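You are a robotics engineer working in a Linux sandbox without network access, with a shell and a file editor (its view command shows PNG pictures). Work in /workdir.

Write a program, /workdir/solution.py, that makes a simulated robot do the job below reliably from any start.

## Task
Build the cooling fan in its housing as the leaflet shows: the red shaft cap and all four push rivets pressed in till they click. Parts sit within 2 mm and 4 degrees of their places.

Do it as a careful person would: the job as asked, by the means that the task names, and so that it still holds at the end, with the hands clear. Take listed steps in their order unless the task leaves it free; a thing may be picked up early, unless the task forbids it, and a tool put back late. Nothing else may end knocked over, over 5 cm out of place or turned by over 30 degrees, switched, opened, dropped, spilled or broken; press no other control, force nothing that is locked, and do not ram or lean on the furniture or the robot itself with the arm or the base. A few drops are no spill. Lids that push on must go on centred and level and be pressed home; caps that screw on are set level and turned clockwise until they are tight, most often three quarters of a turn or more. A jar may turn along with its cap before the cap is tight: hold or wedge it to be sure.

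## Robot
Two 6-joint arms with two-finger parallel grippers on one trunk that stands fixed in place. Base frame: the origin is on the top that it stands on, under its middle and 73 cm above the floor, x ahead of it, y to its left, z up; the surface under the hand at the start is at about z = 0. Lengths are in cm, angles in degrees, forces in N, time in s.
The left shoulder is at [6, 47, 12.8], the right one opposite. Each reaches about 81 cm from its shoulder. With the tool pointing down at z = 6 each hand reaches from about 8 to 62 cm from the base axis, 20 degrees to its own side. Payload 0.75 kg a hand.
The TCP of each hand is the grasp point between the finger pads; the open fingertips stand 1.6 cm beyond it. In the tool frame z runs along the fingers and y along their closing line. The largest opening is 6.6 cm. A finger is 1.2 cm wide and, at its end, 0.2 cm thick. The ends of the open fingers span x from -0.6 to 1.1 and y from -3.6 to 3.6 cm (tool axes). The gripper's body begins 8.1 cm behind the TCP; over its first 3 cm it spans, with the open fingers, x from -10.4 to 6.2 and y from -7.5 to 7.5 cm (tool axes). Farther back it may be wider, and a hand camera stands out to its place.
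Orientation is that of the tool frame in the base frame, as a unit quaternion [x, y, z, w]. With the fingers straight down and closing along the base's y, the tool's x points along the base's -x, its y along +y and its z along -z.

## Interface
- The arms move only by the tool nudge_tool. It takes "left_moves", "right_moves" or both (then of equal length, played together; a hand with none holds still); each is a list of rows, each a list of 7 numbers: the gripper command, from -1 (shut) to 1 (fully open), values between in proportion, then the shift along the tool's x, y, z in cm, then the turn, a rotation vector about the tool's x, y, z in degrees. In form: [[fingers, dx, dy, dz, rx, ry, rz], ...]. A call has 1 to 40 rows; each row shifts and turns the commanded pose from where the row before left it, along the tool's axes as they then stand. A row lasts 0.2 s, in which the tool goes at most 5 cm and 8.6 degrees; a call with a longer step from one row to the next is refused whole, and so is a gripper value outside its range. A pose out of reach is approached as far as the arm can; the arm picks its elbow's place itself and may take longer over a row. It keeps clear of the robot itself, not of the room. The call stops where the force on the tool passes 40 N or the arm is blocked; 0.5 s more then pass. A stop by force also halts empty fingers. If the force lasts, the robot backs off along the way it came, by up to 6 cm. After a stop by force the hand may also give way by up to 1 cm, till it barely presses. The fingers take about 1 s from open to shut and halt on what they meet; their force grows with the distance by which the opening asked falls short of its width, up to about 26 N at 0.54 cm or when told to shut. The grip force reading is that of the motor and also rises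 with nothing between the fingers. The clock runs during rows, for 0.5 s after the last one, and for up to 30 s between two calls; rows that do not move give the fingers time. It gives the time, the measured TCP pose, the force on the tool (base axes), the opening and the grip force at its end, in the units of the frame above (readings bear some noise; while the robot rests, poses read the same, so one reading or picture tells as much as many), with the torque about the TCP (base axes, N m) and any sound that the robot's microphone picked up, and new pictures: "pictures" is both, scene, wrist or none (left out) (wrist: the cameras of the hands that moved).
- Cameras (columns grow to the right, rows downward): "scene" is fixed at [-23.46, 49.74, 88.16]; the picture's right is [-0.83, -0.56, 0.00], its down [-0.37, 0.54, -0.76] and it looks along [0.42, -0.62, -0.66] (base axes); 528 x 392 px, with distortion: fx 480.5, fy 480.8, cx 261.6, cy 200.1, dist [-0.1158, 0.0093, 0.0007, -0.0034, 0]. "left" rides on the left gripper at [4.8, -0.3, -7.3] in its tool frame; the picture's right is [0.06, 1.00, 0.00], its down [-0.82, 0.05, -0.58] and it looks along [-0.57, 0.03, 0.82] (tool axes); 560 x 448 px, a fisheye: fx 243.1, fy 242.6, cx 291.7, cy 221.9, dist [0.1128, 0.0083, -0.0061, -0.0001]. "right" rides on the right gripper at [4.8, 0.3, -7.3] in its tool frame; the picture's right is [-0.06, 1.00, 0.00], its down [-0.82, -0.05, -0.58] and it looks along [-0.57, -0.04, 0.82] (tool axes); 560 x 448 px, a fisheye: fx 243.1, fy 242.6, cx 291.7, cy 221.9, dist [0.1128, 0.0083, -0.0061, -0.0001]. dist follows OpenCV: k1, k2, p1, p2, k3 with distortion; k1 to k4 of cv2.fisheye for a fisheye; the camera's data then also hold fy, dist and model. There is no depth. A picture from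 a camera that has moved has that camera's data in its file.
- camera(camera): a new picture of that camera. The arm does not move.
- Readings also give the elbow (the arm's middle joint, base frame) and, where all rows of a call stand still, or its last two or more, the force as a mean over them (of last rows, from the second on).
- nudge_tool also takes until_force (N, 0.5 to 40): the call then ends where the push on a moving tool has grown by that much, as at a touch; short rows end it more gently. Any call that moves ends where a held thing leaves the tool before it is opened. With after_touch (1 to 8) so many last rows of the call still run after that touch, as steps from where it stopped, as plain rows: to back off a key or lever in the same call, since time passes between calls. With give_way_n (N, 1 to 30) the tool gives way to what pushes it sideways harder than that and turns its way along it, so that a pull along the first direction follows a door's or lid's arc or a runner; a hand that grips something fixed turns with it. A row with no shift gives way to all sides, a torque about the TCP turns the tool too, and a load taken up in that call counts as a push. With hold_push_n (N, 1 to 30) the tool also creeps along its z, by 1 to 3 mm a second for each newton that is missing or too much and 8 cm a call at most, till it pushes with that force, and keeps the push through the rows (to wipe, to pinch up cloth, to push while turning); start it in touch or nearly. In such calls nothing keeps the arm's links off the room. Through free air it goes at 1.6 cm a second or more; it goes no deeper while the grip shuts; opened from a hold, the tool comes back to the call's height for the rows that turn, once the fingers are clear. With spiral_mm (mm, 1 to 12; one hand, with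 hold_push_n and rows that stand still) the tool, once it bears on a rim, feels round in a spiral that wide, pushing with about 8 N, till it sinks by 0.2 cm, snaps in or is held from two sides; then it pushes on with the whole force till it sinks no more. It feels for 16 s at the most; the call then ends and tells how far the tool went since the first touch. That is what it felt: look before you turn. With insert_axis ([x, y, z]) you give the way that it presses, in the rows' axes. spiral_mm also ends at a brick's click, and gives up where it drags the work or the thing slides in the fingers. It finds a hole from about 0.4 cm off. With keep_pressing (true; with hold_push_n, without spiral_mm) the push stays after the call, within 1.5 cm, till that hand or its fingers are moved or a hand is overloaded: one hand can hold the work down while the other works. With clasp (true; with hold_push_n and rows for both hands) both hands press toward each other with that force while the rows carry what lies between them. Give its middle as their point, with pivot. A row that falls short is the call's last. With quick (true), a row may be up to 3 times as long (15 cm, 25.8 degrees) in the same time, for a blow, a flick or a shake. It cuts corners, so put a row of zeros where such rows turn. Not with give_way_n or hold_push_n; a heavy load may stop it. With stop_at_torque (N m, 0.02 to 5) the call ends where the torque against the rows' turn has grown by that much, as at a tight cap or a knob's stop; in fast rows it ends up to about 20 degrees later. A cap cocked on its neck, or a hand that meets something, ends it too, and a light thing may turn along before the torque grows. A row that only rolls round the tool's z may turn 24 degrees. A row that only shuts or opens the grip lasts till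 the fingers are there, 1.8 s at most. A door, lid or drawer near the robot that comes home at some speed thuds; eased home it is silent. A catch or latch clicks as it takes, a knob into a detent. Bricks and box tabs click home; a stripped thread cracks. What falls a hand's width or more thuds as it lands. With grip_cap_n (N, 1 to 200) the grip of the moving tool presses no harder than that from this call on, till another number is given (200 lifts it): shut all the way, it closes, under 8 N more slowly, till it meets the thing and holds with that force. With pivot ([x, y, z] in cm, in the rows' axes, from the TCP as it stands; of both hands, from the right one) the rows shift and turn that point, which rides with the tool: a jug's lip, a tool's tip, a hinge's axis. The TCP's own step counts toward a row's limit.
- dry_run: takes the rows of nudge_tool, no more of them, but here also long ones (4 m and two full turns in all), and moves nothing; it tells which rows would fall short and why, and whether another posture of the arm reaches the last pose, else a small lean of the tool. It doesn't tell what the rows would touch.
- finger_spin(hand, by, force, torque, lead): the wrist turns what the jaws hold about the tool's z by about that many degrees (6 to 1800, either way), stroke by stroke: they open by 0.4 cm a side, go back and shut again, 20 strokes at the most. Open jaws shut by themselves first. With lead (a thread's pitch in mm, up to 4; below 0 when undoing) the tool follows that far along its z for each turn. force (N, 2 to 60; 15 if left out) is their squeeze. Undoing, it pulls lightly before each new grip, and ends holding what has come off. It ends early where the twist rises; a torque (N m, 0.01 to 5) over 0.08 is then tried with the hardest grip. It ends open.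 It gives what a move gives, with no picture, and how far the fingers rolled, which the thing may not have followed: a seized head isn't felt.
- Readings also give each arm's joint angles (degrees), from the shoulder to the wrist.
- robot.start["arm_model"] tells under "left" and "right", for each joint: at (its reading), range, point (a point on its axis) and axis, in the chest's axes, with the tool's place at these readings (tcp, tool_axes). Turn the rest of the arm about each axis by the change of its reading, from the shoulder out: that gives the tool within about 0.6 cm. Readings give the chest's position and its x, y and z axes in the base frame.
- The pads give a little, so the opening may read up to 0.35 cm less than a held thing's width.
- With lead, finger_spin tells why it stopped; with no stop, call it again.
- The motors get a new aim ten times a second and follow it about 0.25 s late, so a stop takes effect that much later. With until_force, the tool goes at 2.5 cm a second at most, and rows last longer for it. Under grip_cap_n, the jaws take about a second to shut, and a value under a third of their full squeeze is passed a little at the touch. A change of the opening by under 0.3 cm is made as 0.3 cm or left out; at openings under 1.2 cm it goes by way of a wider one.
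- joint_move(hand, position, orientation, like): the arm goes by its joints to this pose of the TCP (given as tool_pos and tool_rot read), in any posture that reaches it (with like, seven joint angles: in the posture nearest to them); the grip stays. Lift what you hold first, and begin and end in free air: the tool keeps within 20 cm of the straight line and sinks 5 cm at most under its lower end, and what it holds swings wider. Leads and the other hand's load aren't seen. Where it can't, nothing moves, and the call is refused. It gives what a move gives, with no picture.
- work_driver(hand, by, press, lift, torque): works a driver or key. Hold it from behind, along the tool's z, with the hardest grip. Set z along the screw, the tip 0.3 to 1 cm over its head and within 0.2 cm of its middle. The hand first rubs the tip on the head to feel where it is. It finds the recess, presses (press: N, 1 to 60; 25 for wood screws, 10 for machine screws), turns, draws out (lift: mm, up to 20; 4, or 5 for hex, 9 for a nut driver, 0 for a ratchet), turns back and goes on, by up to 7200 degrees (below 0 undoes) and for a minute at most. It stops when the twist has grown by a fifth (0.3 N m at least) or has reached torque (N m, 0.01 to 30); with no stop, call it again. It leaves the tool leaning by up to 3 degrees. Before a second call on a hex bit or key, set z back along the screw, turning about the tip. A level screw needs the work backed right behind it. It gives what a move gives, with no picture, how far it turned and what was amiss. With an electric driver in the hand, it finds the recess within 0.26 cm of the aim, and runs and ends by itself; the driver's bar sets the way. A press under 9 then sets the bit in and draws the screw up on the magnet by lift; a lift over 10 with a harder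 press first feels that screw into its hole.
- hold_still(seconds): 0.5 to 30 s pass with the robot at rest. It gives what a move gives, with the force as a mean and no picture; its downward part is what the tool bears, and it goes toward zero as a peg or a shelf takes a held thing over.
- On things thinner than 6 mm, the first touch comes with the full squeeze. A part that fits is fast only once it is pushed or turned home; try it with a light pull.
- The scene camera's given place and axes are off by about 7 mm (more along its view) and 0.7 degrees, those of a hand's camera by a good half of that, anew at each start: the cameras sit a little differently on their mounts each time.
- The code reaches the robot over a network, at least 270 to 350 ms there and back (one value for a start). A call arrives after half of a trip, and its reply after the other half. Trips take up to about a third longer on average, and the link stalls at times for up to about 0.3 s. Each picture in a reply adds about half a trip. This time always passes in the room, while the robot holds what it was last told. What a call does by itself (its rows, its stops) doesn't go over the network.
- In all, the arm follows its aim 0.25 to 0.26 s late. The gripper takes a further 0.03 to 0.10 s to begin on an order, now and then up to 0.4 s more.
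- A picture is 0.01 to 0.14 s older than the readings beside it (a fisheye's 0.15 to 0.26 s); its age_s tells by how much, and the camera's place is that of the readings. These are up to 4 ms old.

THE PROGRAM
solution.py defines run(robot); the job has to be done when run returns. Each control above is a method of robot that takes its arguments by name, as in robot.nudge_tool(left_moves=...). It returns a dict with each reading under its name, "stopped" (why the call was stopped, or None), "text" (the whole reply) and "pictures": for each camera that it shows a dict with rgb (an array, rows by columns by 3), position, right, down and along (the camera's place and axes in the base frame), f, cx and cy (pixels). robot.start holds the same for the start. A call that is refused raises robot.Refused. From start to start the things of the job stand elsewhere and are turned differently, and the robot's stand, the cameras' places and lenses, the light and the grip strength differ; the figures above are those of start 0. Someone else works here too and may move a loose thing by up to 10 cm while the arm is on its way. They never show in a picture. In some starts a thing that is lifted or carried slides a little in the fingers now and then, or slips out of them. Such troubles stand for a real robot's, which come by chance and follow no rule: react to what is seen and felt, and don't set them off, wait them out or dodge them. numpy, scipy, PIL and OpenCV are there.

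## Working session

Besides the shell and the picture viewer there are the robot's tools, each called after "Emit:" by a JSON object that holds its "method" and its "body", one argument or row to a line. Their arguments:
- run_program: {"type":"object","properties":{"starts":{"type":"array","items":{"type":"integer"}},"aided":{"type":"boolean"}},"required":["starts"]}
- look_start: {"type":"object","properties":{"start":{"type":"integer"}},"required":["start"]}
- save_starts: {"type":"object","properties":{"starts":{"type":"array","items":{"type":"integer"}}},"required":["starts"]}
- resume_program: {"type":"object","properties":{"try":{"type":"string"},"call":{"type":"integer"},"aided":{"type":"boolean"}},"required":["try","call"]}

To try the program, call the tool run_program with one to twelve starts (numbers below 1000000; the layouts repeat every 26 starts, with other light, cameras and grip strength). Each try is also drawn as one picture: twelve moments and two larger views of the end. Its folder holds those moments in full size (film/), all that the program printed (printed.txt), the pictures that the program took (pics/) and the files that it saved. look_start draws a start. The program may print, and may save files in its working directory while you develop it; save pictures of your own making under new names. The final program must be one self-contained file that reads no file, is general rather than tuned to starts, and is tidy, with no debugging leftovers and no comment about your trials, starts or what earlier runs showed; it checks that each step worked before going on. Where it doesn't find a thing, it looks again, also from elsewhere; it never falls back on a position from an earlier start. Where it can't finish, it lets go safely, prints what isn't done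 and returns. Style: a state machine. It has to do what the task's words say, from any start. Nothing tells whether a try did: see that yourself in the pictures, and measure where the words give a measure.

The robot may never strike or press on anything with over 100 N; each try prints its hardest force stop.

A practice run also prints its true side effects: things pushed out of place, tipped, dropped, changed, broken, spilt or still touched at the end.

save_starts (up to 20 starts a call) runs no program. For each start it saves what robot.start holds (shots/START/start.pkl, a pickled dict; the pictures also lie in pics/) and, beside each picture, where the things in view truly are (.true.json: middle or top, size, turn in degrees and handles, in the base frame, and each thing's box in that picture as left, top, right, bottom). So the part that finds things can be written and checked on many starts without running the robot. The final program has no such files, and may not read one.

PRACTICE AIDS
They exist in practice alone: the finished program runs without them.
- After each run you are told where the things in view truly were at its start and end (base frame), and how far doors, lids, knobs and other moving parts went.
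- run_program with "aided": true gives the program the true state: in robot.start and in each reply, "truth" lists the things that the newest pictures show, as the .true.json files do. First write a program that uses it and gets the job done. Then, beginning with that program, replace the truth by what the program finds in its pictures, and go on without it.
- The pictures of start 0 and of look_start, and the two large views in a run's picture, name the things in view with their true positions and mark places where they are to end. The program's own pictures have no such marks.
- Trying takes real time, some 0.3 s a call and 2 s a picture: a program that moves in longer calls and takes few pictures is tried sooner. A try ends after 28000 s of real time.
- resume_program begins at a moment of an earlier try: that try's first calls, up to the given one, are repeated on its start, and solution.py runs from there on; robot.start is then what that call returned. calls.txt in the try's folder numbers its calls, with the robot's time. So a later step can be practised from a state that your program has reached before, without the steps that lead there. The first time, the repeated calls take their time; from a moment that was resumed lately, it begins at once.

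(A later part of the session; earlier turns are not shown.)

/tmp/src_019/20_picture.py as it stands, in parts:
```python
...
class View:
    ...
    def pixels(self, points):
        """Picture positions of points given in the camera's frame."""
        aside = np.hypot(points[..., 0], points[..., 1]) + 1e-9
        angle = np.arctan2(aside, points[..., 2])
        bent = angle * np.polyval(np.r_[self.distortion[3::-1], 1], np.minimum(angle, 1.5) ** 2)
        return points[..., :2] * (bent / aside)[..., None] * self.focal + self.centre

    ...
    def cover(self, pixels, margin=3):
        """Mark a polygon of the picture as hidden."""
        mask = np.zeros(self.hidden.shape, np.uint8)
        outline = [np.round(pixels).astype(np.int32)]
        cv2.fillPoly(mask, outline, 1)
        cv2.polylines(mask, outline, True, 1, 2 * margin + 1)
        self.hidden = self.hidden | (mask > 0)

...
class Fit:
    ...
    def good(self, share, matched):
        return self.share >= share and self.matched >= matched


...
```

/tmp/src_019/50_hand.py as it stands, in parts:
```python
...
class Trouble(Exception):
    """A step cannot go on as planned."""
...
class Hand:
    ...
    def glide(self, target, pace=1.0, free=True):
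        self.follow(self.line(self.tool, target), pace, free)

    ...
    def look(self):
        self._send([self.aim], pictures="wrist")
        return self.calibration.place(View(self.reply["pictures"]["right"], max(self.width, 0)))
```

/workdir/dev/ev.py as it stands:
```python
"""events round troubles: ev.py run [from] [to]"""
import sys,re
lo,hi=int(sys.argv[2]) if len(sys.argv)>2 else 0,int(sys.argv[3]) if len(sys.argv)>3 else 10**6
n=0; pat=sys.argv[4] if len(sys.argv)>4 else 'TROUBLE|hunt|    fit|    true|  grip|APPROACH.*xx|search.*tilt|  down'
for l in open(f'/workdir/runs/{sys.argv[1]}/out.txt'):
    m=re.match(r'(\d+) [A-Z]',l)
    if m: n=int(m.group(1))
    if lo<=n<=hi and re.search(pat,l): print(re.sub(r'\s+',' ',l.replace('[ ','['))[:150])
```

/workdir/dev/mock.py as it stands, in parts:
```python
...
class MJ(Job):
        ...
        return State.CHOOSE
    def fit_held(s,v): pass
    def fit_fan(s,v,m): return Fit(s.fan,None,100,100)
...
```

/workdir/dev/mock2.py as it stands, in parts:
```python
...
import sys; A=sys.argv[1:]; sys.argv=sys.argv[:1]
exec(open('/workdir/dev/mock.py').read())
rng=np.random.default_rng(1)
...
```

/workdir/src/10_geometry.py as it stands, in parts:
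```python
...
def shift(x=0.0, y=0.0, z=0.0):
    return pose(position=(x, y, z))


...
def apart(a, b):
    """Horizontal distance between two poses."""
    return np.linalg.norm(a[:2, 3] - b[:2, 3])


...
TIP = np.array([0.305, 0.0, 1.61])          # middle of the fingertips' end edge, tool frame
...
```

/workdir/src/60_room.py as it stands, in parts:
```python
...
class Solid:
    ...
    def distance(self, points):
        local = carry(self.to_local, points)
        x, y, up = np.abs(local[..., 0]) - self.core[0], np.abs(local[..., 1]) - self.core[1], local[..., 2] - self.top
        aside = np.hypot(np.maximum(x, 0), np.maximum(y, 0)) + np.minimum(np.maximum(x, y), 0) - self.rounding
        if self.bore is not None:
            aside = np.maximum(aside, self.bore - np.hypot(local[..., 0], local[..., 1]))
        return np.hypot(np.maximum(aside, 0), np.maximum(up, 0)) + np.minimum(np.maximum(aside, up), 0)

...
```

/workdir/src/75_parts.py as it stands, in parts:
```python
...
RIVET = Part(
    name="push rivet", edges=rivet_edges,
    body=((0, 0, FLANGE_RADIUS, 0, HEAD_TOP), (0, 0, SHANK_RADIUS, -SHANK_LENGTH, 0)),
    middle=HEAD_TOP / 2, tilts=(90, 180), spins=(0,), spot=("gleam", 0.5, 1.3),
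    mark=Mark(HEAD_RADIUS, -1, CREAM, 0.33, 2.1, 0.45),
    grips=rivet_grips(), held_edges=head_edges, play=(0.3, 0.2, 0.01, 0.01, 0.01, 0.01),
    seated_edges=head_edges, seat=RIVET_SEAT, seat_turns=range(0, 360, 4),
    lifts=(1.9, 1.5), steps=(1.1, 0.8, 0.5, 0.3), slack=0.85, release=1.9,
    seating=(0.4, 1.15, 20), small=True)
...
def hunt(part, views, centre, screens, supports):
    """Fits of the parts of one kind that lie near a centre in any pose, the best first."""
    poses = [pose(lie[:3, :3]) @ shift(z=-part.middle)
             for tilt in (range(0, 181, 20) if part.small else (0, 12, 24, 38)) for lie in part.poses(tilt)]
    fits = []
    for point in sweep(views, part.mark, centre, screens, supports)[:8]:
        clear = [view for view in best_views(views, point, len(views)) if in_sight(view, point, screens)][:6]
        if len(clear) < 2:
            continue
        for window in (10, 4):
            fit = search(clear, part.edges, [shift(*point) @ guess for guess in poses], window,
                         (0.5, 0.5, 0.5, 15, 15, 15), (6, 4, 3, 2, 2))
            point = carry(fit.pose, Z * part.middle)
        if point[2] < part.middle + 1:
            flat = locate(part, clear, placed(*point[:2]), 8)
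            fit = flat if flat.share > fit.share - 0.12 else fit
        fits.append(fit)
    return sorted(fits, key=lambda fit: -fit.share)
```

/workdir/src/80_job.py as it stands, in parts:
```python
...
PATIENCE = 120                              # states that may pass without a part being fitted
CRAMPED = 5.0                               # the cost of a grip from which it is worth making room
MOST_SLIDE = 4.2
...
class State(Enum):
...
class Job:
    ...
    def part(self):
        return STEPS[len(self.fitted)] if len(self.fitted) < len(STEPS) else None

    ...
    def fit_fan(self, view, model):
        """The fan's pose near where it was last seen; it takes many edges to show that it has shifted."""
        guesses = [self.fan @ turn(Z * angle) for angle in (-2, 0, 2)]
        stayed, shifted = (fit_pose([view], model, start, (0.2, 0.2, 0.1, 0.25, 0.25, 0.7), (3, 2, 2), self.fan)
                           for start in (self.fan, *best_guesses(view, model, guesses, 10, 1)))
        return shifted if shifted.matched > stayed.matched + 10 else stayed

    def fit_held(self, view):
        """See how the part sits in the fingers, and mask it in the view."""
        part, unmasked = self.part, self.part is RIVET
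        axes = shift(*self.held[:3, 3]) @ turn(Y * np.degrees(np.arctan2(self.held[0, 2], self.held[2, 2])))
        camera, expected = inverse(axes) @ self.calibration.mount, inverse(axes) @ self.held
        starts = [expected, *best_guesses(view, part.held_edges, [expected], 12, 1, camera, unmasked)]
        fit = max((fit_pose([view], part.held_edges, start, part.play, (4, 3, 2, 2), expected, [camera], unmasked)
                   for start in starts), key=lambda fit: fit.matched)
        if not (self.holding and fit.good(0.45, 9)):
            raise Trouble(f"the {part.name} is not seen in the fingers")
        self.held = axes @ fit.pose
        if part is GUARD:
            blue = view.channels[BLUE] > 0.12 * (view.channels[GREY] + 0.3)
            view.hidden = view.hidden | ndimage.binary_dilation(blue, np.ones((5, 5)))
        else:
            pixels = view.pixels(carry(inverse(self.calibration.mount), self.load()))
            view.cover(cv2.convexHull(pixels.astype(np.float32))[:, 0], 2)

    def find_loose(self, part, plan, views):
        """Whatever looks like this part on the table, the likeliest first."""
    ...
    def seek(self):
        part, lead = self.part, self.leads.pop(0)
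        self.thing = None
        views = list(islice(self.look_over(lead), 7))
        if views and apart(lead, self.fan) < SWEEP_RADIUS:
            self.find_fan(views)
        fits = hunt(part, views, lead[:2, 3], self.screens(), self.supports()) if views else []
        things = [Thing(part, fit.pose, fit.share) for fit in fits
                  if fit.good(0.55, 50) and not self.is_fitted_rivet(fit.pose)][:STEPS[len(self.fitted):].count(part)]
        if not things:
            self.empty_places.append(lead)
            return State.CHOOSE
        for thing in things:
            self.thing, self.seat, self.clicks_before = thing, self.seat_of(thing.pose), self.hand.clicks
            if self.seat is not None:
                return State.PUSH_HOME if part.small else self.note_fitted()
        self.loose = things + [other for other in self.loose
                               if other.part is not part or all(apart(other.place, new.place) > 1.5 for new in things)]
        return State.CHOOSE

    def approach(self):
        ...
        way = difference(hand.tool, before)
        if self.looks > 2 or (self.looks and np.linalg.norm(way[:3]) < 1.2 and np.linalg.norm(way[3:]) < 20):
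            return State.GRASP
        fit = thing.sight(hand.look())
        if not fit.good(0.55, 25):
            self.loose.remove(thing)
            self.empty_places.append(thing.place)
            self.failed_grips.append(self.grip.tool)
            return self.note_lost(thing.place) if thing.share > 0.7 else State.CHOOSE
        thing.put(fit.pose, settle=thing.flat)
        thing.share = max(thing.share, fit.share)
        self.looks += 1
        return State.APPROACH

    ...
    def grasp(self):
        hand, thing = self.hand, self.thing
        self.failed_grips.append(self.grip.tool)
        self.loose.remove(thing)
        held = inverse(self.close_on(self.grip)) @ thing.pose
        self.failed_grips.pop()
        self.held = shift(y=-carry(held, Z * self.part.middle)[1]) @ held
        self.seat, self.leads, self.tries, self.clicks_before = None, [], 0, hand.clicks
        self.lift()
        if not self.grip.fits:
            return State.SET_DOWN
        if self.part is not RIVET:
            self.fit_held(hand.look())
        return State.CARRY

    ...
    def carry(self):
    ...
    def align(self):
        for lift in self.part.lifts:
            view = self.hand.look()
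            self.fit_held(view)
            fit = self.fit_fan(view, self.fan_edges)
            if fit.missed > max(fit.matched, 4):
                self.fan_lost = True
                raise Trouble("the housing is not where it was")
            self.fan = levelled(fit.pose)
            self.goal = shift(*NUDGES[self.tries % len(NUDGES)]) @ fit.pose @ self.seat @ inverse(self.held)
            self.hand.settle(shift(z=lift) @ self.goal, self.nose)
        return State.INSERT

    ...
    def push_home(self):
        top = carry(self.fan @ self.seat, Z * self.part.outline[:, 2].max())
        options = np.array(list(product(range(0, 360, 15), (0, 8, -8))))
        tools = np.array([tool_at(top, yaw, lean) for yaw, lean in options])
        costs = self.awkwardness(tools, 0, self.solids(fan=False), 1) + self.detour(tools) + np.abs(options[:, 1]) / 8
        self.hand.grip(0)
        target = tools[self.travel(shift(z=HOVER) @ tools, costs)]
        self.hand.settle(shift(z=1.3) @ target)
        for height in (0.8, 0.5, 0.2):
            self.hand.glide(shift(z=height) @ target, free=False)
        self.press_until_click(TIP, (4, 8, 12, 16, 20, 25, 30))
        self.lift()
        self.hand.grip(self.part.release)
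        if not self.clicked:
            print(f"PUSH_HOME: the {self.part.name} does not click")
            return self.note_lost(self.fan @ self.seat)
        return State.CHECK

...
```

Emit:
{"method": "run_program", "body": {
  "starts": [0,2,3,5,9,13],
  "aided": true
}}

```text
start 0: the program ran to its end; ended at 1296 s after 659 calls; force stops 0; side effects: none; picture: runs/020_start0/film.png
truly, at the start (base frame, cm): fan housing middle [29.7, -3.3, 2.1], turned 82.0 degrees; fan rotor middle [37.2, -20.0, 1.2], turned -90.0 degrees; finger guard middle [31.7, -41.8, 1.4], turned -52.0 degrees; shaft cap middle [10.5, -9.7, 0.6], turned 146.0 degrees; push rivet middle [24.3, -21.1, 0.7], turned -47.0 degrees; push rivet middle [19.6, 4.3, 0.7], turned -92.0 degrees; push rivet middle [39.9, -8.2, 0.7], turned -178.0 degrees; push rivet middle [14.9, -23.2, 0.7], turned -159.0 degrees; pink parts pad middle [30.0, 55.5, 0.6], turned -90.0 degrees; power board leaflet middle [57.4, 35.0, 13.3], turned -90.0 degrees; control card middle [36.5, 17.9, 3.2], turned 180.0 degrees; cartridge fuse middle [28.5, 17.8, 1.7], turned -90.0 degrees; cartridge fuse middle [22.5, 17.8, 1.7], turned -90.0 degrees; grey parts pad middle [30.0, 14.5, 1.1], turned -90.0 degrees; finned rectifier middle [37.0, 11.3, 3.0], turned 0.0 degrees; cooling fan leaflet middle [56.9, -22.8, 13.3], turned -91.0 degrees
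truly, at the end (base frame, cm): fan housing middle [29.6, -3.4, 2.1], turned 82.0 degrees; fan rotor middle [29.6, -3.4, 2.2], turned -66.0 degrees; finger guard middle [29.6, -3.4, 4.9], turned 82.0 degrees; shaft cap middle [29.6, -3.4, 4.0], turned 111.0 degrees; push rivet middle [25.2, 2.6, 4.0], turned -58.0 degrees; push rivet middle [34.0, -9.4, 4.0], turned -134.0 degrees; push rivet middle [35.5, 1.0, 4.0], turned -71.0 degrees; push rivet middle [23.6, -7.8, 4.0], turned -16.0 degrees; pink parts pad middle [30.0, 55.5, 0.6], turned -90.0 degrees; power board leaflet middle [57.4, 35.0, 13.3], turned -90.0 degrees; cooling fan leaflet middle [56.9, -22.8, 13.3], turned -91.0 degrees; control card middle [36.5, 17.9, 3.2], turned 180.0 degrees; cartridge fuse middle [28.5, 17.8, 1.7], turned -90.0 degrees; cartridge fuse middle [22.5, 17.8, 1.7], turned -90.0 degrees; grey parts pad middle [30.0, 14.5, 1.1], turned -90.0 degrees; finned rectifier middle [37.0, 11.3, 3.0], turned 0.0 degrees
ALIGN: injected drop
ALIGN: injected drop
CARRY: injected drop
APPROACH: there is no room to take the push rivet
ALIGN: the housing is not where it was
The fan is built.

start 2: the program ran to its end; ended at 1017 s after 525 calls; force stops 0; side effects: none; picture: runs/020_start2/film.png
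truly, at the start (base frame, cm): fan housing middle [36.1, -6.6, 2.1], turned -102.0 degrees; fan rotor middle [33.9, -21.7, 1.2], turned -90.0 degrees; finger guard middle [26.7, -39.0, 1.4], turned -42.0 degrees; shaft cap middle [11.5, -7.0, 0.6], turned 160.0 degrees; push rivet middle [23.2, -7.2, 0.7], turned 146.0 degrees; push rivet middle [21.8, -24.4, 0.7], turned 152.0 degrees; push rivet middle [41.8, -34.2, 0.7], turned 91.0 degrees; push rivet middle [38.9, 3.7, 0.7], turned 87.0 degrees; power board leaflet middle [57.4, 35.0, 13.3], turned -90.0 degrees; pink parts pad middle [30.0, 55.5, 0.6], turned -90.0 degrees; control card middle [36.5, 17.9, 3.2], turned 180.0 degrees; cooling fan leaflet middle [57.3, -23.9, 13.3], turned -90.0 degrees; cartridge fuse middle [28.5, 17.8, 1.7], turned -90.0 degrees; cartridge fuse middle [22.5, 17.8, 1.7], turned -90.0 degrees; grey parts pad middle [30.0, 14.5, 1.1], turned -90.0 degrees; finned rectifier middle [37.0, 11.3, 3.0], turned 0.0 degrees
truly, at the end (base frame, cm): fan housing middle [33.9, -8.4, 2.1], turned -103.0 degrees; fan rotor middle [33.9, -8.4, 2.2], turned -85.0 degrees; finger guard middle [33.9, -8.4, 4.9], turned -13.0 degrees; shaft cap middle [33.9, -8.4, 4.0], turned 145.0 degrees; push rivet middle [29.9, -2.1, 4.0], turned -131.0 degrees; push rivet middle [40.2, -4.5, 4.0], turned 175.0 degrees; push rivet middle [27.6, -12.4, 4.0], turned 119.0 degrees; push rivet middle [37.8, -14.7, 4.0], turned 137.0 degrees; cooling fan leaflet middle [57.3, -23.9, 13.3], turned -90.0 degrees; power board leaflet middle [57.4, 35.0, 13.3], turned -90.0 degrees; pink parts pad middle [30.0, 55.5, 0.6], turned -90.0 degrees; control card middle [36.5, 17.9, 3.2], turned 180.0 degrees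; cartridge fuse middle [28.5, 17.8, 1.7], turned -90.0 degrees; cartridge fuse middle [22.5, 17.8, 1.7], turned -90.0 degrees; grey parts pad middle [30.0, 14.5, 1.1], turned -90.0 degrees; finned rectifier middle [37.0, 11.3, 3.0], turned 0.0 degrees
INSERT: injected drop
ALIGN: injected drop
ALIGN: injected drop
ALIGN: the housing is not where it was
The fan is built.

start 3: the program ran to its end; ended at 1149 s after 574 calls; force stops 0; side effects: none; picture: runs/020_start3/film.png
truly, at the start (base frame, cm): fan housing middle [32.7, -8.9, 2.1], turned 110.0 degrees; fan rotor middle [32.2, -24.9, 1.2], turned -104.0 degrees; finger guard middle [27.6, -41.6, 1.4], turned 1.0 degrees; shaft cap middle [37.4, -34.1, 0.6], turned -60.0 degrees; push rivet middle [13.3, 1.9, 0.7], turned -45.0 degrees; push rivet middle [11.6, -8.5, 0.7], turned 150.0 degrees; push rivet middle [43.4, -21.9, 0.7], turned -37.0 degrees; push rivet middle [11.8, -24.2, 0.7], turned -96.0 degrees; pink parts pad middle [30.0, 50.5, 0.6], turned -90.0 degrees; power board leaflet middle [57.4, 30.0, 13.3], turned -90.0 degrees; cooling fan leaflet middle [57.1, -26.6, 13.3], turned -91.0 degrees; rivet rack middle [19.0, -14.0, 0.8], turned -90.0 degrees; control card middle [36.5, 12.9, 3.2], turned 180.0 degrees; contact tip rack middle [21.0, 75.5, 0.6], turned -90.0 degrees
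truly, at the end (base frame, cm): fan housing middle [32.5, -9.0, 2.1], turned 110.0 degrees; fan rotor middle [32.5, -9.0, 2.2], turned -98.0 degrees; finger guard middle [32.5, -9.0, 4.9], turned 20.0 degrees; shaft cap middle [32.5, -9.0, 4.0], turned -58.0 degrees; push rivet middle [44.6, -25.3, 0.7], turned 53.0 degrees; push rivet middle [11.6, -8.5, 0.7], turned 150.0 degrees; push rivet middle [35.7, -2.3, 4.0], turned 130.0 degrees; push rivet middle [32.2, -20.3, 0.7], turned 32.0 degrees; cooling fan leaflet middle [57.1, -26.6, 13.3], turned -91.0 degrees; pink parts pad middle [30.0, 50.5, 0.6], turned -90.0 degrees; power board leaflet middle [57.4, 30.0, 13.3], turned -90.0 degrees; rivet rack middle [19.0, -14.0, 0.8], turned -90.0 degrees; control card middle [36.5, 12.9, 3.2], turned 180.0 degrees; contact tip rack middle [21.0, 75.5, 0.6], turned -90.0 degrees
ALIGN: injected drop
ALIGN: injected drop
CARRY: injected drop
ALIGN: the push rivet is not seen in the fingers
ALIGN: the push rivet is not seen in the fingers
ALIGN: the push rivet is not seen in the fingers
ALIGN: the push rivet is not seen in the fingers
Not fitted: 3 of the 4 push rivets.

start 5: the program ran to its end; ended at 934 s after 501 calls; force stops 0; side effects: none; picture: runs/020_start5/film.png
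truly, at the start (base frame, cm): fan housing middle [35.7, -3.2, 2.1], turned -176.0 degrees; fan rotor middle [31.3, -17.9, 1.2], turned -89.0 degrees; finger guard middle [33.1, -41.2, 1.4], turned 16.0 degrees; shaft cap middle [24.1, 2.9, 0.6], turned -31.0 degrees; push rivet middle [12.3, -6.2, 0.7], turned -5.0 degrees; push rivet middle [4.7, -13.3, 0.7], turned 150.0 degrees; push rivet middle [15.2, -10.6, 0.7], turned -48.0 degrees; push rivet middle [12.6, -28.8, 0.7], turned -10.0 degrees; pink parts pad middle [30.0, 55.5, 0.6], turned -90.0 degrees; power board leaflet middle [57.4, 35.0, 13.3], turned -90.0 degrees; control card middle [36.5, 17.9, 3.2], turned 180.0 degrees; cartridge fuse middle [28.5, 17.8, 1.7], turned -90.0 degrees; cooling fan leaflet middle [57.4, -22.0, 13.3], turned -90.0 degrees; cartridge fuse middle [22.5, 17.8, 1.7], turned -90.0 degrees; grey parts pad middle [30.0, 14.5, 1.1], turned -90.0 degrees; finned rectifier middle [37.0, 11.3, 3.0], turned 0.0 degrees
truly, at the end (base frame, cm): fan housing middle [35.4, -3.8, 2.1], turned -177.0 degrees; fan rotor middle [35.4, -3.8, 2.2], turned -62.0 degrees; finger guard middle [35.4, -3.9, 4.9], turned 3.0 degrees; shaft cap middle [35.4, -3.8, 4.0], turned -25.0 degrees; push rivet middle [40.4, 1.7, 4.0], turned -135.0 degrees; push rivet middle [30.5, -9.4, 4.0], turned 150.0 degrees; push rivet middle [29.9, 1.1, 4.0], turned -54.0 degrees; push rivet middle [41.0, -8.8, 4.0], turned -100.0 degrees; pink parts pad middle [30.0, 55.5, 0.6], turned -90.0 degrees; power board leaflet middle [57.4, 35.0, 13.3], turned -90.0 degrees; cooling fan leaflet middle [57.4, -22.0, 13.3], turned -90.0 degrees; control card middle [36.5, 17.9, 3.2], turned 180.0 degrees; cartridge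 fuse middle [28.5, 17.8, 1.7], turned -90.0 degrees; cartridge fuse middle [22.5, 17.8, 1.7], turned -90.0 degrees; grey parts pad middle [30.0, 14.5, 1.1], turned -90.0 degrees; finned rectifier middle [37.0, 11.3, 3.0], turned 0.0 degrees
ALIGN: injected drop
INSERT: injected drop
ALIGN: injected drop
The fan is built.

start 9: the program ran to its end; ended at 1240 s after 595 calls; force stops 0; side effects: none; picture: runs/020_start9/film.png
truly, at the start (base frame, cm): fan housing middle [39.5, -0.3, 2.1], turned 177.0 degrees; fan rotor middle [41.0, -23.1, 1.2], turned -95.0 degrees; finger guard middle [25.6, -32.4, 1.4], turned -176.0 degrees; shaft cap middle [15.4, -9.4, 0.6], turned 129.0 degrees; push rivet middle [37.4, -14.1, 0.7], turned 125.0 degrees; push rivet middle [17.7, -19.9, 0.7], turned 21.0 degrees; push rivet middle [42.6, -12.0, 0.7], turned -81.0 degrees; push rivet middle [31.9, -21.5, 0.7], turned -123.0 degrees; board transformer middle [34.0, 11.2, 2.9], turned 0.0 degrees; terminal block middle [27.0, 11.2, 2.0], turned -90.0 degrees; rivet rack middle [24.0, -9.0, 0.8], turned -90.0 degrees; finned rectifier middle [42.0, 11.3, 3.0], turned 0.0 degrees; grey parts pad middle [35.0, 14.5, 1.1], turned -90.0 degrees; cartridge fuse middle [27.5, 17.8, 1.7], turned -90.0 degrees; cartridge fuse middle [33.5, 17.8, 1.7], turned -90.0 degrees; control card middle [41.5, 17.9, 3.2], turned 180.0 degrees
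truly, at the end (base frame, cm): fan housing middle [39.2, -1.0, 2.1], turned 174.0 degrees; fan rotor middle [39.2, -1.0, 2.2], turned -33.0 degrees; finger guard middle [39.2, -1.0, 4.9], turned 84.0 degrees; shaft cap middle [39.2, -1.0, 4.0], turned 48.0 degrees; push rivet middle [34.5, 4.8, 4.0], turned 13.0 degrees; push rivet middle [33.5, -5.7, 4.0], turned -40.0 degrees; push rivet middle [45.0, 3.7, 4.0], turned -81.0 degrees; push rivet middle [43.9, -6.7, 4.0], turned -63.0 degrees; cooling fan leaflet middle [61.2, -26.8, 13.3], turned -86.0 degrees; pink parts pad middle [35.0, 55.5, 0.6], turned -90.0 degrees; control card middle [41.5, 17.9, 3.2], turned 180.0 degrees; power board leaflet middle [62.4, 35.0, 13.3], turned -90.0 degrees; cartridge fuse middle [33.5, 17.8, 1.7], turned -90.0 degrees; cartridge fuse middle [27.5, 17.8, 1.7], turned -90.0 degrees; grey parts pad middle [35.0, 14.5, 1.1], turned -90.0 degrees; board transformer middle [34.0, 11.2, 2.9], turned 0.0 degrees
CARRY: injected drop
CARRY: injected drop
INSERT: injected drop
PUSH_HOME: the push rivet does not click
The fan is built.

start 13: the program ran to its end; ended at 1647 s after 604 calls; force stops 0; side effects: none; picture: runs/020_start13/film.png
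truly, at the start (base frame, cm): fan housing middle [42.7, -6.4, 2.1], turned 89.0 degrees; fan rotor middle [41.3, -20.8, 1.2], turned -98.0 degrees; finger guard middle [42.3, -37.0, 1.4], turned 107.0 degrees; shaft cap middle [17.4, -25.0, 0.6], turned 91.0 degrees; push rivet middle [29.3, -12.8, 0.7], turned 101.0 degrees; push rivet middle [30.0, -25.0, 0.7], turned 101.0 degrees; push rivet middle [26.2, 4.0, 0.7], turned 59.0 degrees; push rivet middle [30.9, -2.2, 0.7], turned 90.0 degrees; board transformer middle [34.0, 11.2, 2.9], turned 0.0 degrees; finned rectifier middle [42.0, 11.3, 3.0], turned 0.0 degrees; terminal block middle [27.0, 11.2, 2.0], turned -90.0 degrees; control card middle [41.5, 17.9, 3.2], turned 180.0 degrees; grey parts pad middle [35.0, 14.5, 1.1], turned -90.0 degrees; cartridge fuse middle [33.5, 17.8, 1.7], turned -90.0 degrees; cartridge fuse middle [27.5, 17.8, 1.7], turned -90.0 degrees; rivet rack middle [24.0, -9.0, 0.8], turned -90.0 degrees
truly, at the end (base frame, cm): fan housing middle [42.6, -6.4, 2.1], turned 89.0 degrees; fan rotor middle [42.6, -6.4, 2.2], turned -72.0 degrees; finger guard middle [42.3, -37.0, 1.4], turned 107.0 degrees; shaft cap middle [38.9, -9.3, 0.6], turned 129.0 degrees; push rivet middle [29.3, -12.8, 0.7], turned 101.0 degrees; push rivet middle [30.0, -25.0, 0.7], turned 101.0 degrees; push rivet middle [26.2, 4.0, 0.7], turned 59.0 degrees; push rivet middle [30.9, -2.2, 0.7], turned 90.0 degrees; pink parts pad middle [35.0, 55.5, 0.6], turned -90.0 degrees; cooling fan leaflet middle [61.7, -19.3, 13.3], turned -88.0 degrees; control card middle [41.5, 17.9, 3.2], turned 180.0 degrees; power board leaflet middle [62.4, 35.0, 13.3], turned -90.0 degrees; cartridge fuse middle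 [33.5, 17.8, 1.7], turned -90.0 degrees; cartridge fuse middle [27.5, 17.8, 1.7], turned -90.0 degrees; grey parts pad middle [35.0, 14.5, 1.1], turned -90.0 degrees; board transformer middle [34.0, 11.2, 2.9], turned 0.0 degrees
ALIGN: injected drop
Not fitted: shaft cap, finger guard, 4 of the 4 push rivets.
```

```bash
cd /workdir; python dev/summ.py 020 | cut -c1-330; echo; python dev/ev.py 020_start3 380 600 'TROUBLE|hunt|    fit|    true|  grip|search.*tilt|  down|held|^[0-9]+ (SET|CARRY)|   T push' | head -70
```

```text
020_start0 END 659 cpu 89 The fan is built. {'SURVEY': 2, 'SEEK': 4, 'ALIGN': 9, 'PUSH_HOME': 1, 'RECOVER': 4} snap 9,16,9,9,9 a_cap 0.56 a_gua 0.90 a_riv 0.39 a_rot 0.92 c_cap 0.98 c_gua 0.88 c_hea 0.75 c_hub 0.85 fan 0.10 fanN 12.00 held 0.66
       !! TROUBLE 577 the housing is not where it was | width 1.2 | []
020_start2 END 525 cpu 67 The fan is built. {'SURVEY': 2, 'SEEK': 2, 'ALIGN': 9, 'PUSH_HOME': 2, 'RECOVER': 4} snap 9,12,16,16,6 a_cap 0.83 a_gua 0.87 a_riv 0.70 a_rot 0.89 c_cap 1.00 c_gua 0.81 c_hea 0.71 c_hub 0.93 fan 0.17 fanN 14.00 held 0.54
       !! TROUBLE 442 the housing is not where it was | width 1.16 | []
020_start3 END 574 cpu 85 Not fitted: 3 of the 4 push rivets. {'SURVEY': 2, 'SEEK': 3, 'ALIGN': 9, 'PUSH_HOME': 1, 'RECOVER': 6} snap 12,12 a_cap 0.02 a_gua 0.92 a_riv 0.78 a_rot 0.89 c_cap 1.00 c_gua 0.91 c_hea 0.83 c_hub 0.90 fan 0.79 fanN 14.00 held 0.62
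       !! TROUBLE 488 the push rivet is not seen in the fingers | width 1.18 | []
       !! TROUBLE 513 the push rivet is not seen in the fingers | width 1.18 | []
       !! TROUBLE 538 the push rivet is not seen in the fingers | width 1.18 | []
       !! TROUBLE 565 the push rivet is not seen in the fingers | width 1.18 | []
020_start5 END 501 cpu 70 The fan is built. {'SEEK': 2, 'ALIGN': 9, 'PUSH_HOME': 1, 'RECOVER': 3} snap 9,15,9,16,9 a_cap 0.93 a_gua 0.93 a_riv 0.90 a_rot 0.60 c_cap 1.00 c_gua 0.89 c_hea 0.71 c_hub 0.93 fan 0.69 fanN 14.00 held 0.57
020_start9 END 595 cpu 149 The fan is built. {'SEEK': 4, 'PUSH_HOME': 2, 'RECOVER': 3} snap 12,19,0,9,9 a_cap 0.96 a_gua 0.78 a_riv 0.67 a_rot 0.92 c_cap 0.98 c_gua 0.84 c_hea 0.79 c_hub 0.95 fan 0.73 fanN 15.00 held 0.62
020_start13 END 604 cpu 121 Not fitted: shaft cap, finger guard, 4 of the 4 pu {'SURVEY': 5, 'SEEK': 14, 'ALIGN': 2, 'RECOVER': 1} snap  a_cap 0.95 a_rot 0.82 c_hub 0.95 fan 0.92 fanN 56.00 held 0.76

383 SET_DOWN push rivet t=752 
 T push rivet 35.9 -33.5 0.7 -146.0 90 [-0.1, 1.4] 
 search 394 rivet_edges 51 0.88 at [35.12 -33.51 0.8 ] tilt 90 d [-0.07 -0.07 0.04] flat 
 grip 401 1.18 30.5 
 T push rivet 35.8 -33.5 3.6 -148.0 90 [2.9, 4.4] 
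402 CARRY push rivet t=786 
 !! TROUBLE injected jump -5.018585792738959 3.2133568042973986 
 !! TROUBLE 405 injected drop | width 2.79 | [] 
 T push rivet 44.6 -25.3 0.7 53.0 90 [-0.1, 1.4] 
 grip 406 0.0 24.6 
 hunt 432 lead [1.19 -0.27] cpu 19 
 fit 254 0.84 [3.19 6.61 4.76] tilt 1 fitted 
 fit 144 0.50 [4.04 5.14 3.96] tilt 53 
 fit 135 0.50 [5.11 -4.08 4.14] tilt 32 
 fit 144 0.49 [1.47 6.38 4.42] tilt 32 
 true [3.25 6.68 4. ] 0 
 search 436 rivet_edges 59 0.87 at [11.13 -24.13 0.74] tilt 90 d [0.1 -0.01 0.09] flat 
 grip 445 1.4 31.0 
 T push rivet 12.1 -24.2 3.8 -100.0 87 [3.0, 4.5] 
446 SET_DOWN push rivet t=909 
 T push rivet 25.9 -23.9 0.7 109.0 90 [-0.1, 1.4] 
 search 457 rivet_edges 65 0.96 at [25.37 -23.93 0.69] tilt 90 d [-0.07 -0.22 -0. ] flat 
 grip 464 1.4 30.9 
 T push rivet 25.8 -23.5 3.6 72.0 90 [2.8, 4.4] 
465 SET_DOWN push rivet t=940 
 T push rivet 26.4 -23.4 0.7 33.0 90 [-0.1, 1.4] 
 search 476 rivet_edges 61 0.90 at [25.81 -23.57 0.67] tilt 90 d [0.14 0.24 0.04] flat 
 grip 484 1.18 30.6 
 T push rivet 26.6 -23.3 3.7 35.0 90 [2.9, 4.5] 
485 CARRY push rivet t=975 
 T push rivet 38.9 -12.1 7.4 142.0 0 [6.4, 8.5] 
 !! TROUBLE 488 the push rivet is not seen in the fingers | width 1.18 | [] 
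 grip 489 1.18 31.3 
 T push rivet 38.9 -12.2 9.1 142.0 1 [8.1, 10.2] 
491 SET_DOWN push rivet t=987 
 T push rivet 32.3 -20.4 0.7 30.0 90 [-0.1, 1.4] 
 search 502 rivet_edges 47 0.81 at [31.69 -20.72 0.66] tilt 90 d [-0.12 -0.08 0.1 ] flat 
 grip 509 1.18 30.6 
 T push rivet 32.3 -20.4 3.7 30.0 90 [2.9, 4.5] 
510 CARRY push rivet t=1022 
 T push rivet 39.1 -12.2 7.4 138.0 1 [6.3, 8.4] 
 !! TROUBLE 513 the push rivet is not seen in the fingers | width 1.18 | [] 
 grip 514 1.18 30.8 
 T push rivet 38.9 -12.3 9.0 138.0 1 [8.0, 10.1] 
516 SET_DOWN push rivet t=1034 
 search 527 rivet_edges 47 0.81 at [31.68 -20.61 0.68] tilt 90 d [-0.09 -0.06 0.13] flat 
 grip 534 1.18 30.8 
535 CARRY push rivet t=1069 
 !! TROUBLE 538 the push rivet is not seen in the fingers | width 1.18 | [] 
 grip 539 1.18 30.8 
 T push rivet 39.0 -12.6 9.1 140.0 1 [8.1, 10.2] 
541 SET_DOWN push rivet t=1081 
 search 552 rivet_edges 45 0.78 at [31.78 -20.59 0.81] tilt 90 d [-0.09 -0.07 0.07] flat 
 grip 561 1.18 30.8 
 T push rivet 32.2 -20.3 3.7 33.0 90 [2.9, 4.5] 
562 CARRY push rivet t=1119 
 !! TROUBLE 565 the push rivet is not seen in the fingers | width 1.18 | [] 
565 SET_DOWN push rivet t=1127 
```

```bash
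cd /workdir; python dev/ev.py 020_start13 120 330 'TROUBLE|hunt|    fit|    true|  grip|search.*tilt|  down|held|slide|   T shaft' | head -30
```

```text
 hunt 143 lead [-0.24 -0.25] cpu 4 
 true [-3.71 -2.89 0.6 ] 180 
 hunt 206 lead [-0.23 -0.23] cpu 4 
 true [-3.71 -2.88 0.6 ] 180 
 hunt 230 lead [0.02 -0.01] cpu 4 
 true [-3.72 -2.88 0.6 ] 180 
 hunt 253 lead [-21.71 11.06] cpu 4 
 true [-3.72 -2.88 0.6 ] 180 
 hunt 279 lead [4.09 10.91] cpu 4 
 true [-3.72 -2.88 0.6 ] 180 
 hunt 342 lead [-0.22 -0.24] cpu 4 
 true [-3.71 -2.89 0.6 ] 180 
```

```bash
cd /workdir; P='TROUBLE|hunt|    fit|    true|search.*tilt|  down|slide|PUSH_HOME|SLIDE|T fan housing|bear.*snap'; for s in 0 9; do echo == $s; python dev/ev.py 020_start$s 80 900 "$P" | grep -v "search.* 0\.[89][0-9] at" | cut -c1-120; done
```

```text
== 0
 !! TROUBLE 118 injected drop | width 3.12 | [] 
 hunt 143 lead [-0.14 -0.38] cpu 5 
 fit 164 0.61 [-0.15 0.16 4.27] tilt 59 
 true [-0.1 0.2 4.3] 26 
 search 147 cap_edges 25 0.56 at [29.69 -2.74 3.95] tilt 58 d [0.06 -0.04 -0.04] 
 bear 9 [-0.07 -0.01 -0.22] [-0.7, 2.7, 11.7] heard: snap 
 !! TROUBLE 269 injected drop | width 2.8 | [] 
 hunt 296 lead [5.55 4.07] cpu 19 
 fit 264 0.92 [5.81 4.62 5.02] tilt 2 
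 fit 75 0.51 [-3.73 -3.34 6.12] tilt 139 
 fit 127 0.49 [-6.06 -2.12 4.95] tilt 158 
 fit 180 0.47 [-2.45 6.05 4.27] tilt 153 
 true [5.95 4.53 4.1 ] 0 
296 PUSH_HOME push rivet t=574 
 bear 16 [35.33 1.11 4.96] [2.4, 0.8, 14.7] heard: snap 
 bear 9 [0.15 -0.16 0.1 ] [-1.3, 5.0, 13.6] heard: snap 
 search 382 rivet_edges 53 0.76 at [19.34 4.45 0.74] tilt 90 d [0.06 -0.07 0.08] flat 
 !! TROUBLE 417 injected drop | width 2.8 | [] 
 hunt 441 lead [4.04 -6.23] cpu 19 
 fit 332 0.89 [ 6.9 -11.55 0.72] tilt 90 
 fit 199 0.59 [5.95 4.45 4.48] tilt 165 fitted 
 fit 163 0.59 [-4.16 -4.93 3.77] tilt 10 
 fit 112 0.58 [4.29 5.11 3.79] tilt 36 
 true [-4.49 5.91 4. ] 0 [ 7.58 -11.51 0.7 ] 90 [5.91 4.49 4. ] 0 
 bear 9 [0.08 -0.16 0.02] [-1.4, 3.5, 13.6] heard: snap 
 slide None cost inf 
 search 498 rivet_edges 30 0.39 at [15.59 -22.44 0.67] tilt 90 d [1.02 0.41 0.01] flat 
 hunt 522 lead [-14.47 -19.38] cpu 6 
 fit 268 0.83 [-7.02 -25.63 0.64] tilt 90 
 true [-7.62 -25.91 0.7 ] 90 
 !! TROUBLE injected jump -2.4717976102581347 -3.082036176419854 
 !! TROUBLE 577 the housing is not where it was | width 1.2 | [] 
 bear 9 [0.07 -0.26 0.03] [0.3, 4.7, 15.0] heard: snap 
== 9
 bear 12 [-0.06 -0.11 -0.22] [0.2, 0.5, 13.0] heard: snap 
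 T fan housing 39.3 -0.5 2.1 177.0 0 [0.0, 4.2] 
 !! TROUBLE 155 injected drop | width 4.78 | [] 
 hunt 182 lead [-1.17 -7.18] cpu 65 
 fit 1157 0.82 [-0.07 -12.46 4.33] tilt 19 
 true [-0.04 -12.1 3.1 ] 19 
 search 186 guard_edges 189 0.78 at [38.84 -11.98 1.8 ] tilt 19 d [0. 0.06 0.03] 
 !! TROUBLE 235 injected drop | width 2.78 | [] 
 hunt 261 lead [-1.47 -10.52] cpu 20 
 fit 341 0.88 [ 3.18 -10.82 0.67] tilt 90 
 fit 286 0.84 [6.08 -7.18 0.71] tilt 90 
 fit 194 0.75 [-6.99 -20.52 0.63] tilt 90 
 fit 166 0.55 [-3.56 -5.33 3.89] tilt 42 
 true [6.63 -6.97 0.7 ] 90 [ 3.34 -11.49 0.7 ] 90 [-7.32 -21.03 0.7 ] 90 
 bear 19 [0.01 -0.43 0.04] [5.2, 10.5, 23.6] heard: snap 
 T fan housing 39.1 -0.7 2.1 174.0 0 [0.0, 4.2] 
 search 333 rivet_edges 46 0.67 at [45.51 -7.67 0.79] tilt 90 d [-0.04 0.1 0.03] flat 
 search 357 rivet_edges 45 0.78 at [41.02 -18.08 0.84] tilt 90 d [-0.2 -0.59 0.06] flat 
 !! TROUBLE 383 injected drop | width 2.78 | [] 
 hunt 410 lead [-5.61 5.7 ] cpu 18 
 fit 256 0.90 [-4.76 5.71 4.96] tilt 0 
 fit 207 0.81 [5.49 4.83 4.81] tilt 7 fitted 
 fit 141 0.50 [4.13 5.43 3.81] tilt 20 
 fit 137 0.50 [-2.79 5.79 4.69] tilt 11 
 true [-4.83 5.68 4.1 ] 0 [5.68 4.83 4. ] 0 
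410 PUSH_HOME push rivet t=848 
 hunt 455 lead [-4.75 5.67] cpu 17 
 fit 272 0.95 [-4.68 5.76 4.99] tilt 1 
 fit 218 0.86 [5.56 4.82 4.84] tilt 1 fitted 
 fit 94 0.61 [2.58 -4.83 3.59] tilt 53 
 fit 169 0.50 [4.35 5.35 3.51] tilt 48 
 true [-4.7 5.7 4.1] 0 [5.7 4.8 4. ] 0 
455 PUSH_HOME push rivet t=989 
 bear 0 [33.9 4.73 4.99] [1.8, 4.6, 8.3] heard: snap 
 bear 9 [-0.07 -0.21 0.02] [-3.2, 2.2, 13.0] heard: snap 
 T fan housing 39.2 -1.0 2.1 174.0 0 [0.0, 4.2] 
 bear 9 [0.13 -0.23 0.26] [-1.2, 3.6, 14.8] heard: snap 
```

```bash
cd /workdir; python dev/ev.py 020_start9 410 480 'PUSH_HOME|bear|go |settled|T push|search|fit_fan' | cut -c1-120; for s in 0 2 3 5; do echo == $s; grep -A14 PUSH_HOME runs/020_start$s/out.txt | grep -E "PUSH|bear|  go" | sed 's/  */ /g' | cut -c1-90; done
```

```text
410 PUSH_HOME push rivet t=848 
 go 413 [62. 48. 41. -1. 84. 0.] cost 1.59/1.59 miss [-0.01 0.01 -0.21] 
 settled 4 [0.05 0.02 -0.11] [-0.38 0.1 -0.09] 
 bear 4 [33.99 4.68 5.11] [5.9, 10.7, 3.6] 
 bear 8 [33.87 4.48 5.06] [-1.4, -2.1, 2.5] 
 bear 12 [33.83 4.4 5.05] [1.3, 4.0, 7.2] 
 bear 16 [33.77 4.3 4.97] [-2.4, -3.9, 8.0] 
 bear 20 [33.75 4.29 4.94] [3.9, 5.7, 15.1] 
 bear 25 [33.74 4.28 4.92] [-1.3, -3.2, 17.8] 
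 bear 30 [33.74 4.28 4.92] [-1.8, -3.4, 21.0] 
 bear 0 [33.89 4.45 5.1 ] [-2.2, -5.7, -2.1] 
455 PUSH_HOME push rivet t=989 
 go 458 [60. 46. 43. 4. 84. 149.] cost 1.52/1.52 miss [-0.21 -0.06 0.22] 
 settled 3 [-0.01 0.01 0.06] [-0.06 -0.1 -0.3 ] 
 bear 4 [33.92 4.68 5.04] [-0.7, 0.4, 9.1] 
 bear 8 [33.9 4.61 4.99] [-3.8, -3.7, 10.5] 
 bear 12 [33.9 4.6 4.97] [-1.6, 0.3, 16.8] 
 bear 16 [33.9 4.59 4.96] [0.4, 2.8, 21.2] 
 bear 20 [33.89 4.58 4.95] [-4.0, -4.5, 22.0] 
 bear 25 [33.89 4.6 4.93] [-4.2, -5.1, 27.0] 
 bear 30 [33.89 4.59 4.91] [-1.3, 0.3, 31.0] 
 bear 0 [33.9 4.73 4.99] [1.8, 4.6, 8.3] heard: snap 
 fit_fan 475 82 0.62 [0.06 0.08 -0.08 -0.09 0.13 0.15] 
 search 475 head_edges 21 0.91 at [34.11 4.81 4.15] d [0.03 -0.01 0.17 0.05 0.02 -0. ] 
 go 478 [45. 12. 112. -1. 57. 3.] cost 0.42/0.42 miss [-0.24 0.01 -0.33] 
 search 479 rivet_edges 61 0.90 at [31.75 -21.34 0.71] tilt 90 d [0. 0.05 0.08] flat 
 go 481 [45. 12. 111. -0. 57. 3.] cost 0.00/0.00 miss [-0.11 0.05 -0.28] 
== 0
296 PUSH_HOME push rivet t=574
 go 299 [ 58. 47. 40. -0. 92. 146.] cost 0.54/0.54 miss [ 0.28 -0.26 0.84]
 bear 4 [35.3 1.09 5.09] [-0.8, -1.3, 3.8]
 bear 8 [35.32 1.11 5.06] [3.3, 4.2, 10.3]
 bear 12 [35.32 1.12 5.05] [1.0, 1.3, 12.8]
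 bear 16 [35.33 1.11 4.96] [2.4, 0.8, 14.7] heard: snap
 bear 0 [35.23 0.96 4.99] [-3.6, -7.4, -0.2]
 go 319 [ 56. 3. 123. 0. 53. 86.] cost 0.38/0.38 miss [-0.18 0.09 0.06]
== 2
304 PUSH_HOME push rivet t=577
 go 307 [ 62. 33. 67. -0. 79. -116.] cost 0.18/0.18 miss [ 0.07 0.15 -0.11]
 bear 4 [29.71 -2.01 5.12] [0.4, 1.8, 8.0]
 bear 8 [29.71 -2.02 5.11] [-2.3, -2.7, 11.3]
 bear 12 [29.7 -2.01 5.1 ] [0.5, 0.5, 14.9]
 bear 16 [29.71 -1.96 5. ] [1.6, 3.3, 19.3] heard: snap
 bear 0 [29.71 -2.07 5.03] [-2.3, -3.4, 2.6]
 go 327 [ 53. 43. 60. 13. 61. -39.] cost 0.87/0.87 miss [-0.15 0.01 0.17]
386 PUSH_HOME push rivet t=743
 go 389 [ 46. 21. 86. -0. 72. -88.] cost 0.13/0.13 miss [ 0.17 -0.06 0.11]
 bear 4 [ 37.58 -14.67 5.05] [-0.7, -1.5, 6.3]
 bear 8 [ 37.56 -14.67 5.03] [-0.6, -1.6, 9.3]
 bear 12 [ 37.55 -14.67 5.01] [0.5, -0.6, 13.4]
 bear 16 [ 37.57 -14.62 4.94] [0.1, 0.4, 19.0] heard: snap
 bear 0 [ 37.52 -14.69 4.96] [-2.4, -1.8, 1.9]
 go 408 [ 20. 12. 110. -0. 57. -59.] cost 0.17/0.17 miss [0.2 0.11 0.08]
== 3
353 PUSH_HOME push rivet t=687
 go 356 [ 56. 38. 57. 0. 82. 120.] cost 0.15/0.15 miss [ 0.23 -0.03 0.2 ]
 bear 4 [34.97 -2.48 5.06] [-0.4, -2.8, 4.8]
 bear 8 [34.96 -2.5 5.05] [-1.2, -0.9, 10.0]
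 bear 12 [35.02 -2.48 4.94] [0.2, -0.9, 12.6] heard: snap
 bear 0 [34.99 -2.52 4.96] [1.5, 2.4, 4.1]
 go 373 [ 74. 30. 84. 24. 62. 112.] cost 1.31/1.31 miss [ 0.06 -0.03 0.14]
== 5
428 PUSH_HOME push rivet t=786
 go 431 [47. 35. 63. 3. 81. 30.] cost 0.06/0.06 miss [-0.13 -0.16 0.3 ]
 bear 4 [41.27 -9.42 5.03] [-2.0, -1.5, 6.5]
 bear 8 [41.27 -9.42 5.02] [-2.1, 0.0, 9.9]
 bear 12 [41.28 -9.44 4.99] [1.1, 3.2, 14.2]
 bear 16 [41.27 -9.38 4.92] [-2.0, 0.6, 17.2] heard: snap
 bear 0 [41.27 -9.36 4.95] [3.1, 3.3, 5.9]
```

```bash
cd /workdir; python - <<'EOF'
p='src/80_job.py'; s=open(p).read()
s=s.replace('''        """See how the part sits in the fingers, and mask it in the view."""''','''        """See how the part sits in the fingers, and mask it in the view; False if it is not seen there."""''',1)
s=s.replace('''        if not (self.holding and fit.good(0.45, 9)):
            raise Trouble(f"the {part.name} is not seen in the fingers")
        self.held = axes @ fit.pose
''','''        seen = self.holding and fit.good(0.45, 9)
        if seen:
            self.held = axes @ fit.pose
''',1)
s=s.replace('''            view.cover(cv2.convexHull(pixels.astype(np.float32))[:, 0], 2)
''','''            view.cover(cv2.convexHull(pixels.astype(np.float32))[:, 0], 2)
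        return seen
''',1)
s=s.replace('''        if self.part is not RIVET:
            self.fit_held(hand.look())
        return State.CARRY''','''        if self.part is not RIVET and not self.fit_held(hand.look()):
            raise Trouble(f"the {self.part.name} is not seen in the fingers")
        return State.CARRY''',1)
s=s.replace('''            self.fit_held(view)
            fit = self.fit_fan(view, self.fan_edges)
            if fit.missed > max(fit.matched, 4):
                self.fan_lost = True
                raise Trouble("the housing is not where it was")
''','''            seen = self.fit_held(view)
            fit = self.fit_fan(view, self.fan_edges)
            if fit.missed > max(fit.matched, 4):
                self.fan_lost = True
                raise Trouble("the housing is not where it was")
            if not seen:
                raise Trouble(f"the {self.part.name} is not seen in the fingers")
''',1)
s=s.replace('''        for height in (0.8, 0.5, 0.2):
            self.hand.glide(shift(z=height) @ target, free=False)
''','''        for height in (0.8, 0.5, 0.2, -0.1):
            self.hand.glide(shift(z=height) @ target, free=False)
            if (carry(self.hand.tool, TIP) - top)[2] > height + 0.2 and self.hand.support > 5:
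                break
''',1)
s=s.replace('''        self.loose = things + [other for other in self.loose
                               if other.part is not part or all(apart(other.place, new.place) > 1.5 for new in things)]
''','''        others = [other for other in self.loose
                  if other.part is not part or all(apart(other.place, new.place) > 1.5 for new in things)]
        self.loose = sorted(things + others, key=lambda thing: thing.share < SURE)
''',1)
s=s.replace("if thing.share > 0.7 else","if thing.share > SURE else")
s=s.replace("CRAMPED = 5.0 ","SURE = 0.7                                  # the share of matching edges from which a find is beyond doubt\nCRAMPED = 5.0 ",1)
open(p,'w').write(s)
p='src/75_parts.py'; s=open(p).read()
s=s.replace('''        fits.append(fit)
    return sorted''','''        if all(solid.distance(carry(fit.pose, Z * part.middle)) > 0.25 for solid in screens):
            fits.append(fit)
    return sorted''',1)
s=s.replace("steps=(1.1, 0.8, 0.5, 0.3)","steps=(1.1, 0.8, 0.5, 0.2, -0.1)")
open(p,'w').write(s)
p='dev/mock.py'; s=open(p).read()
s=s.replace("def fit_held(s,v): pass","def fit_held(s,v): return True")
open(p,'w').write(s)
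EOF
python build.py recorder trace
```

```text
2167 lines
```

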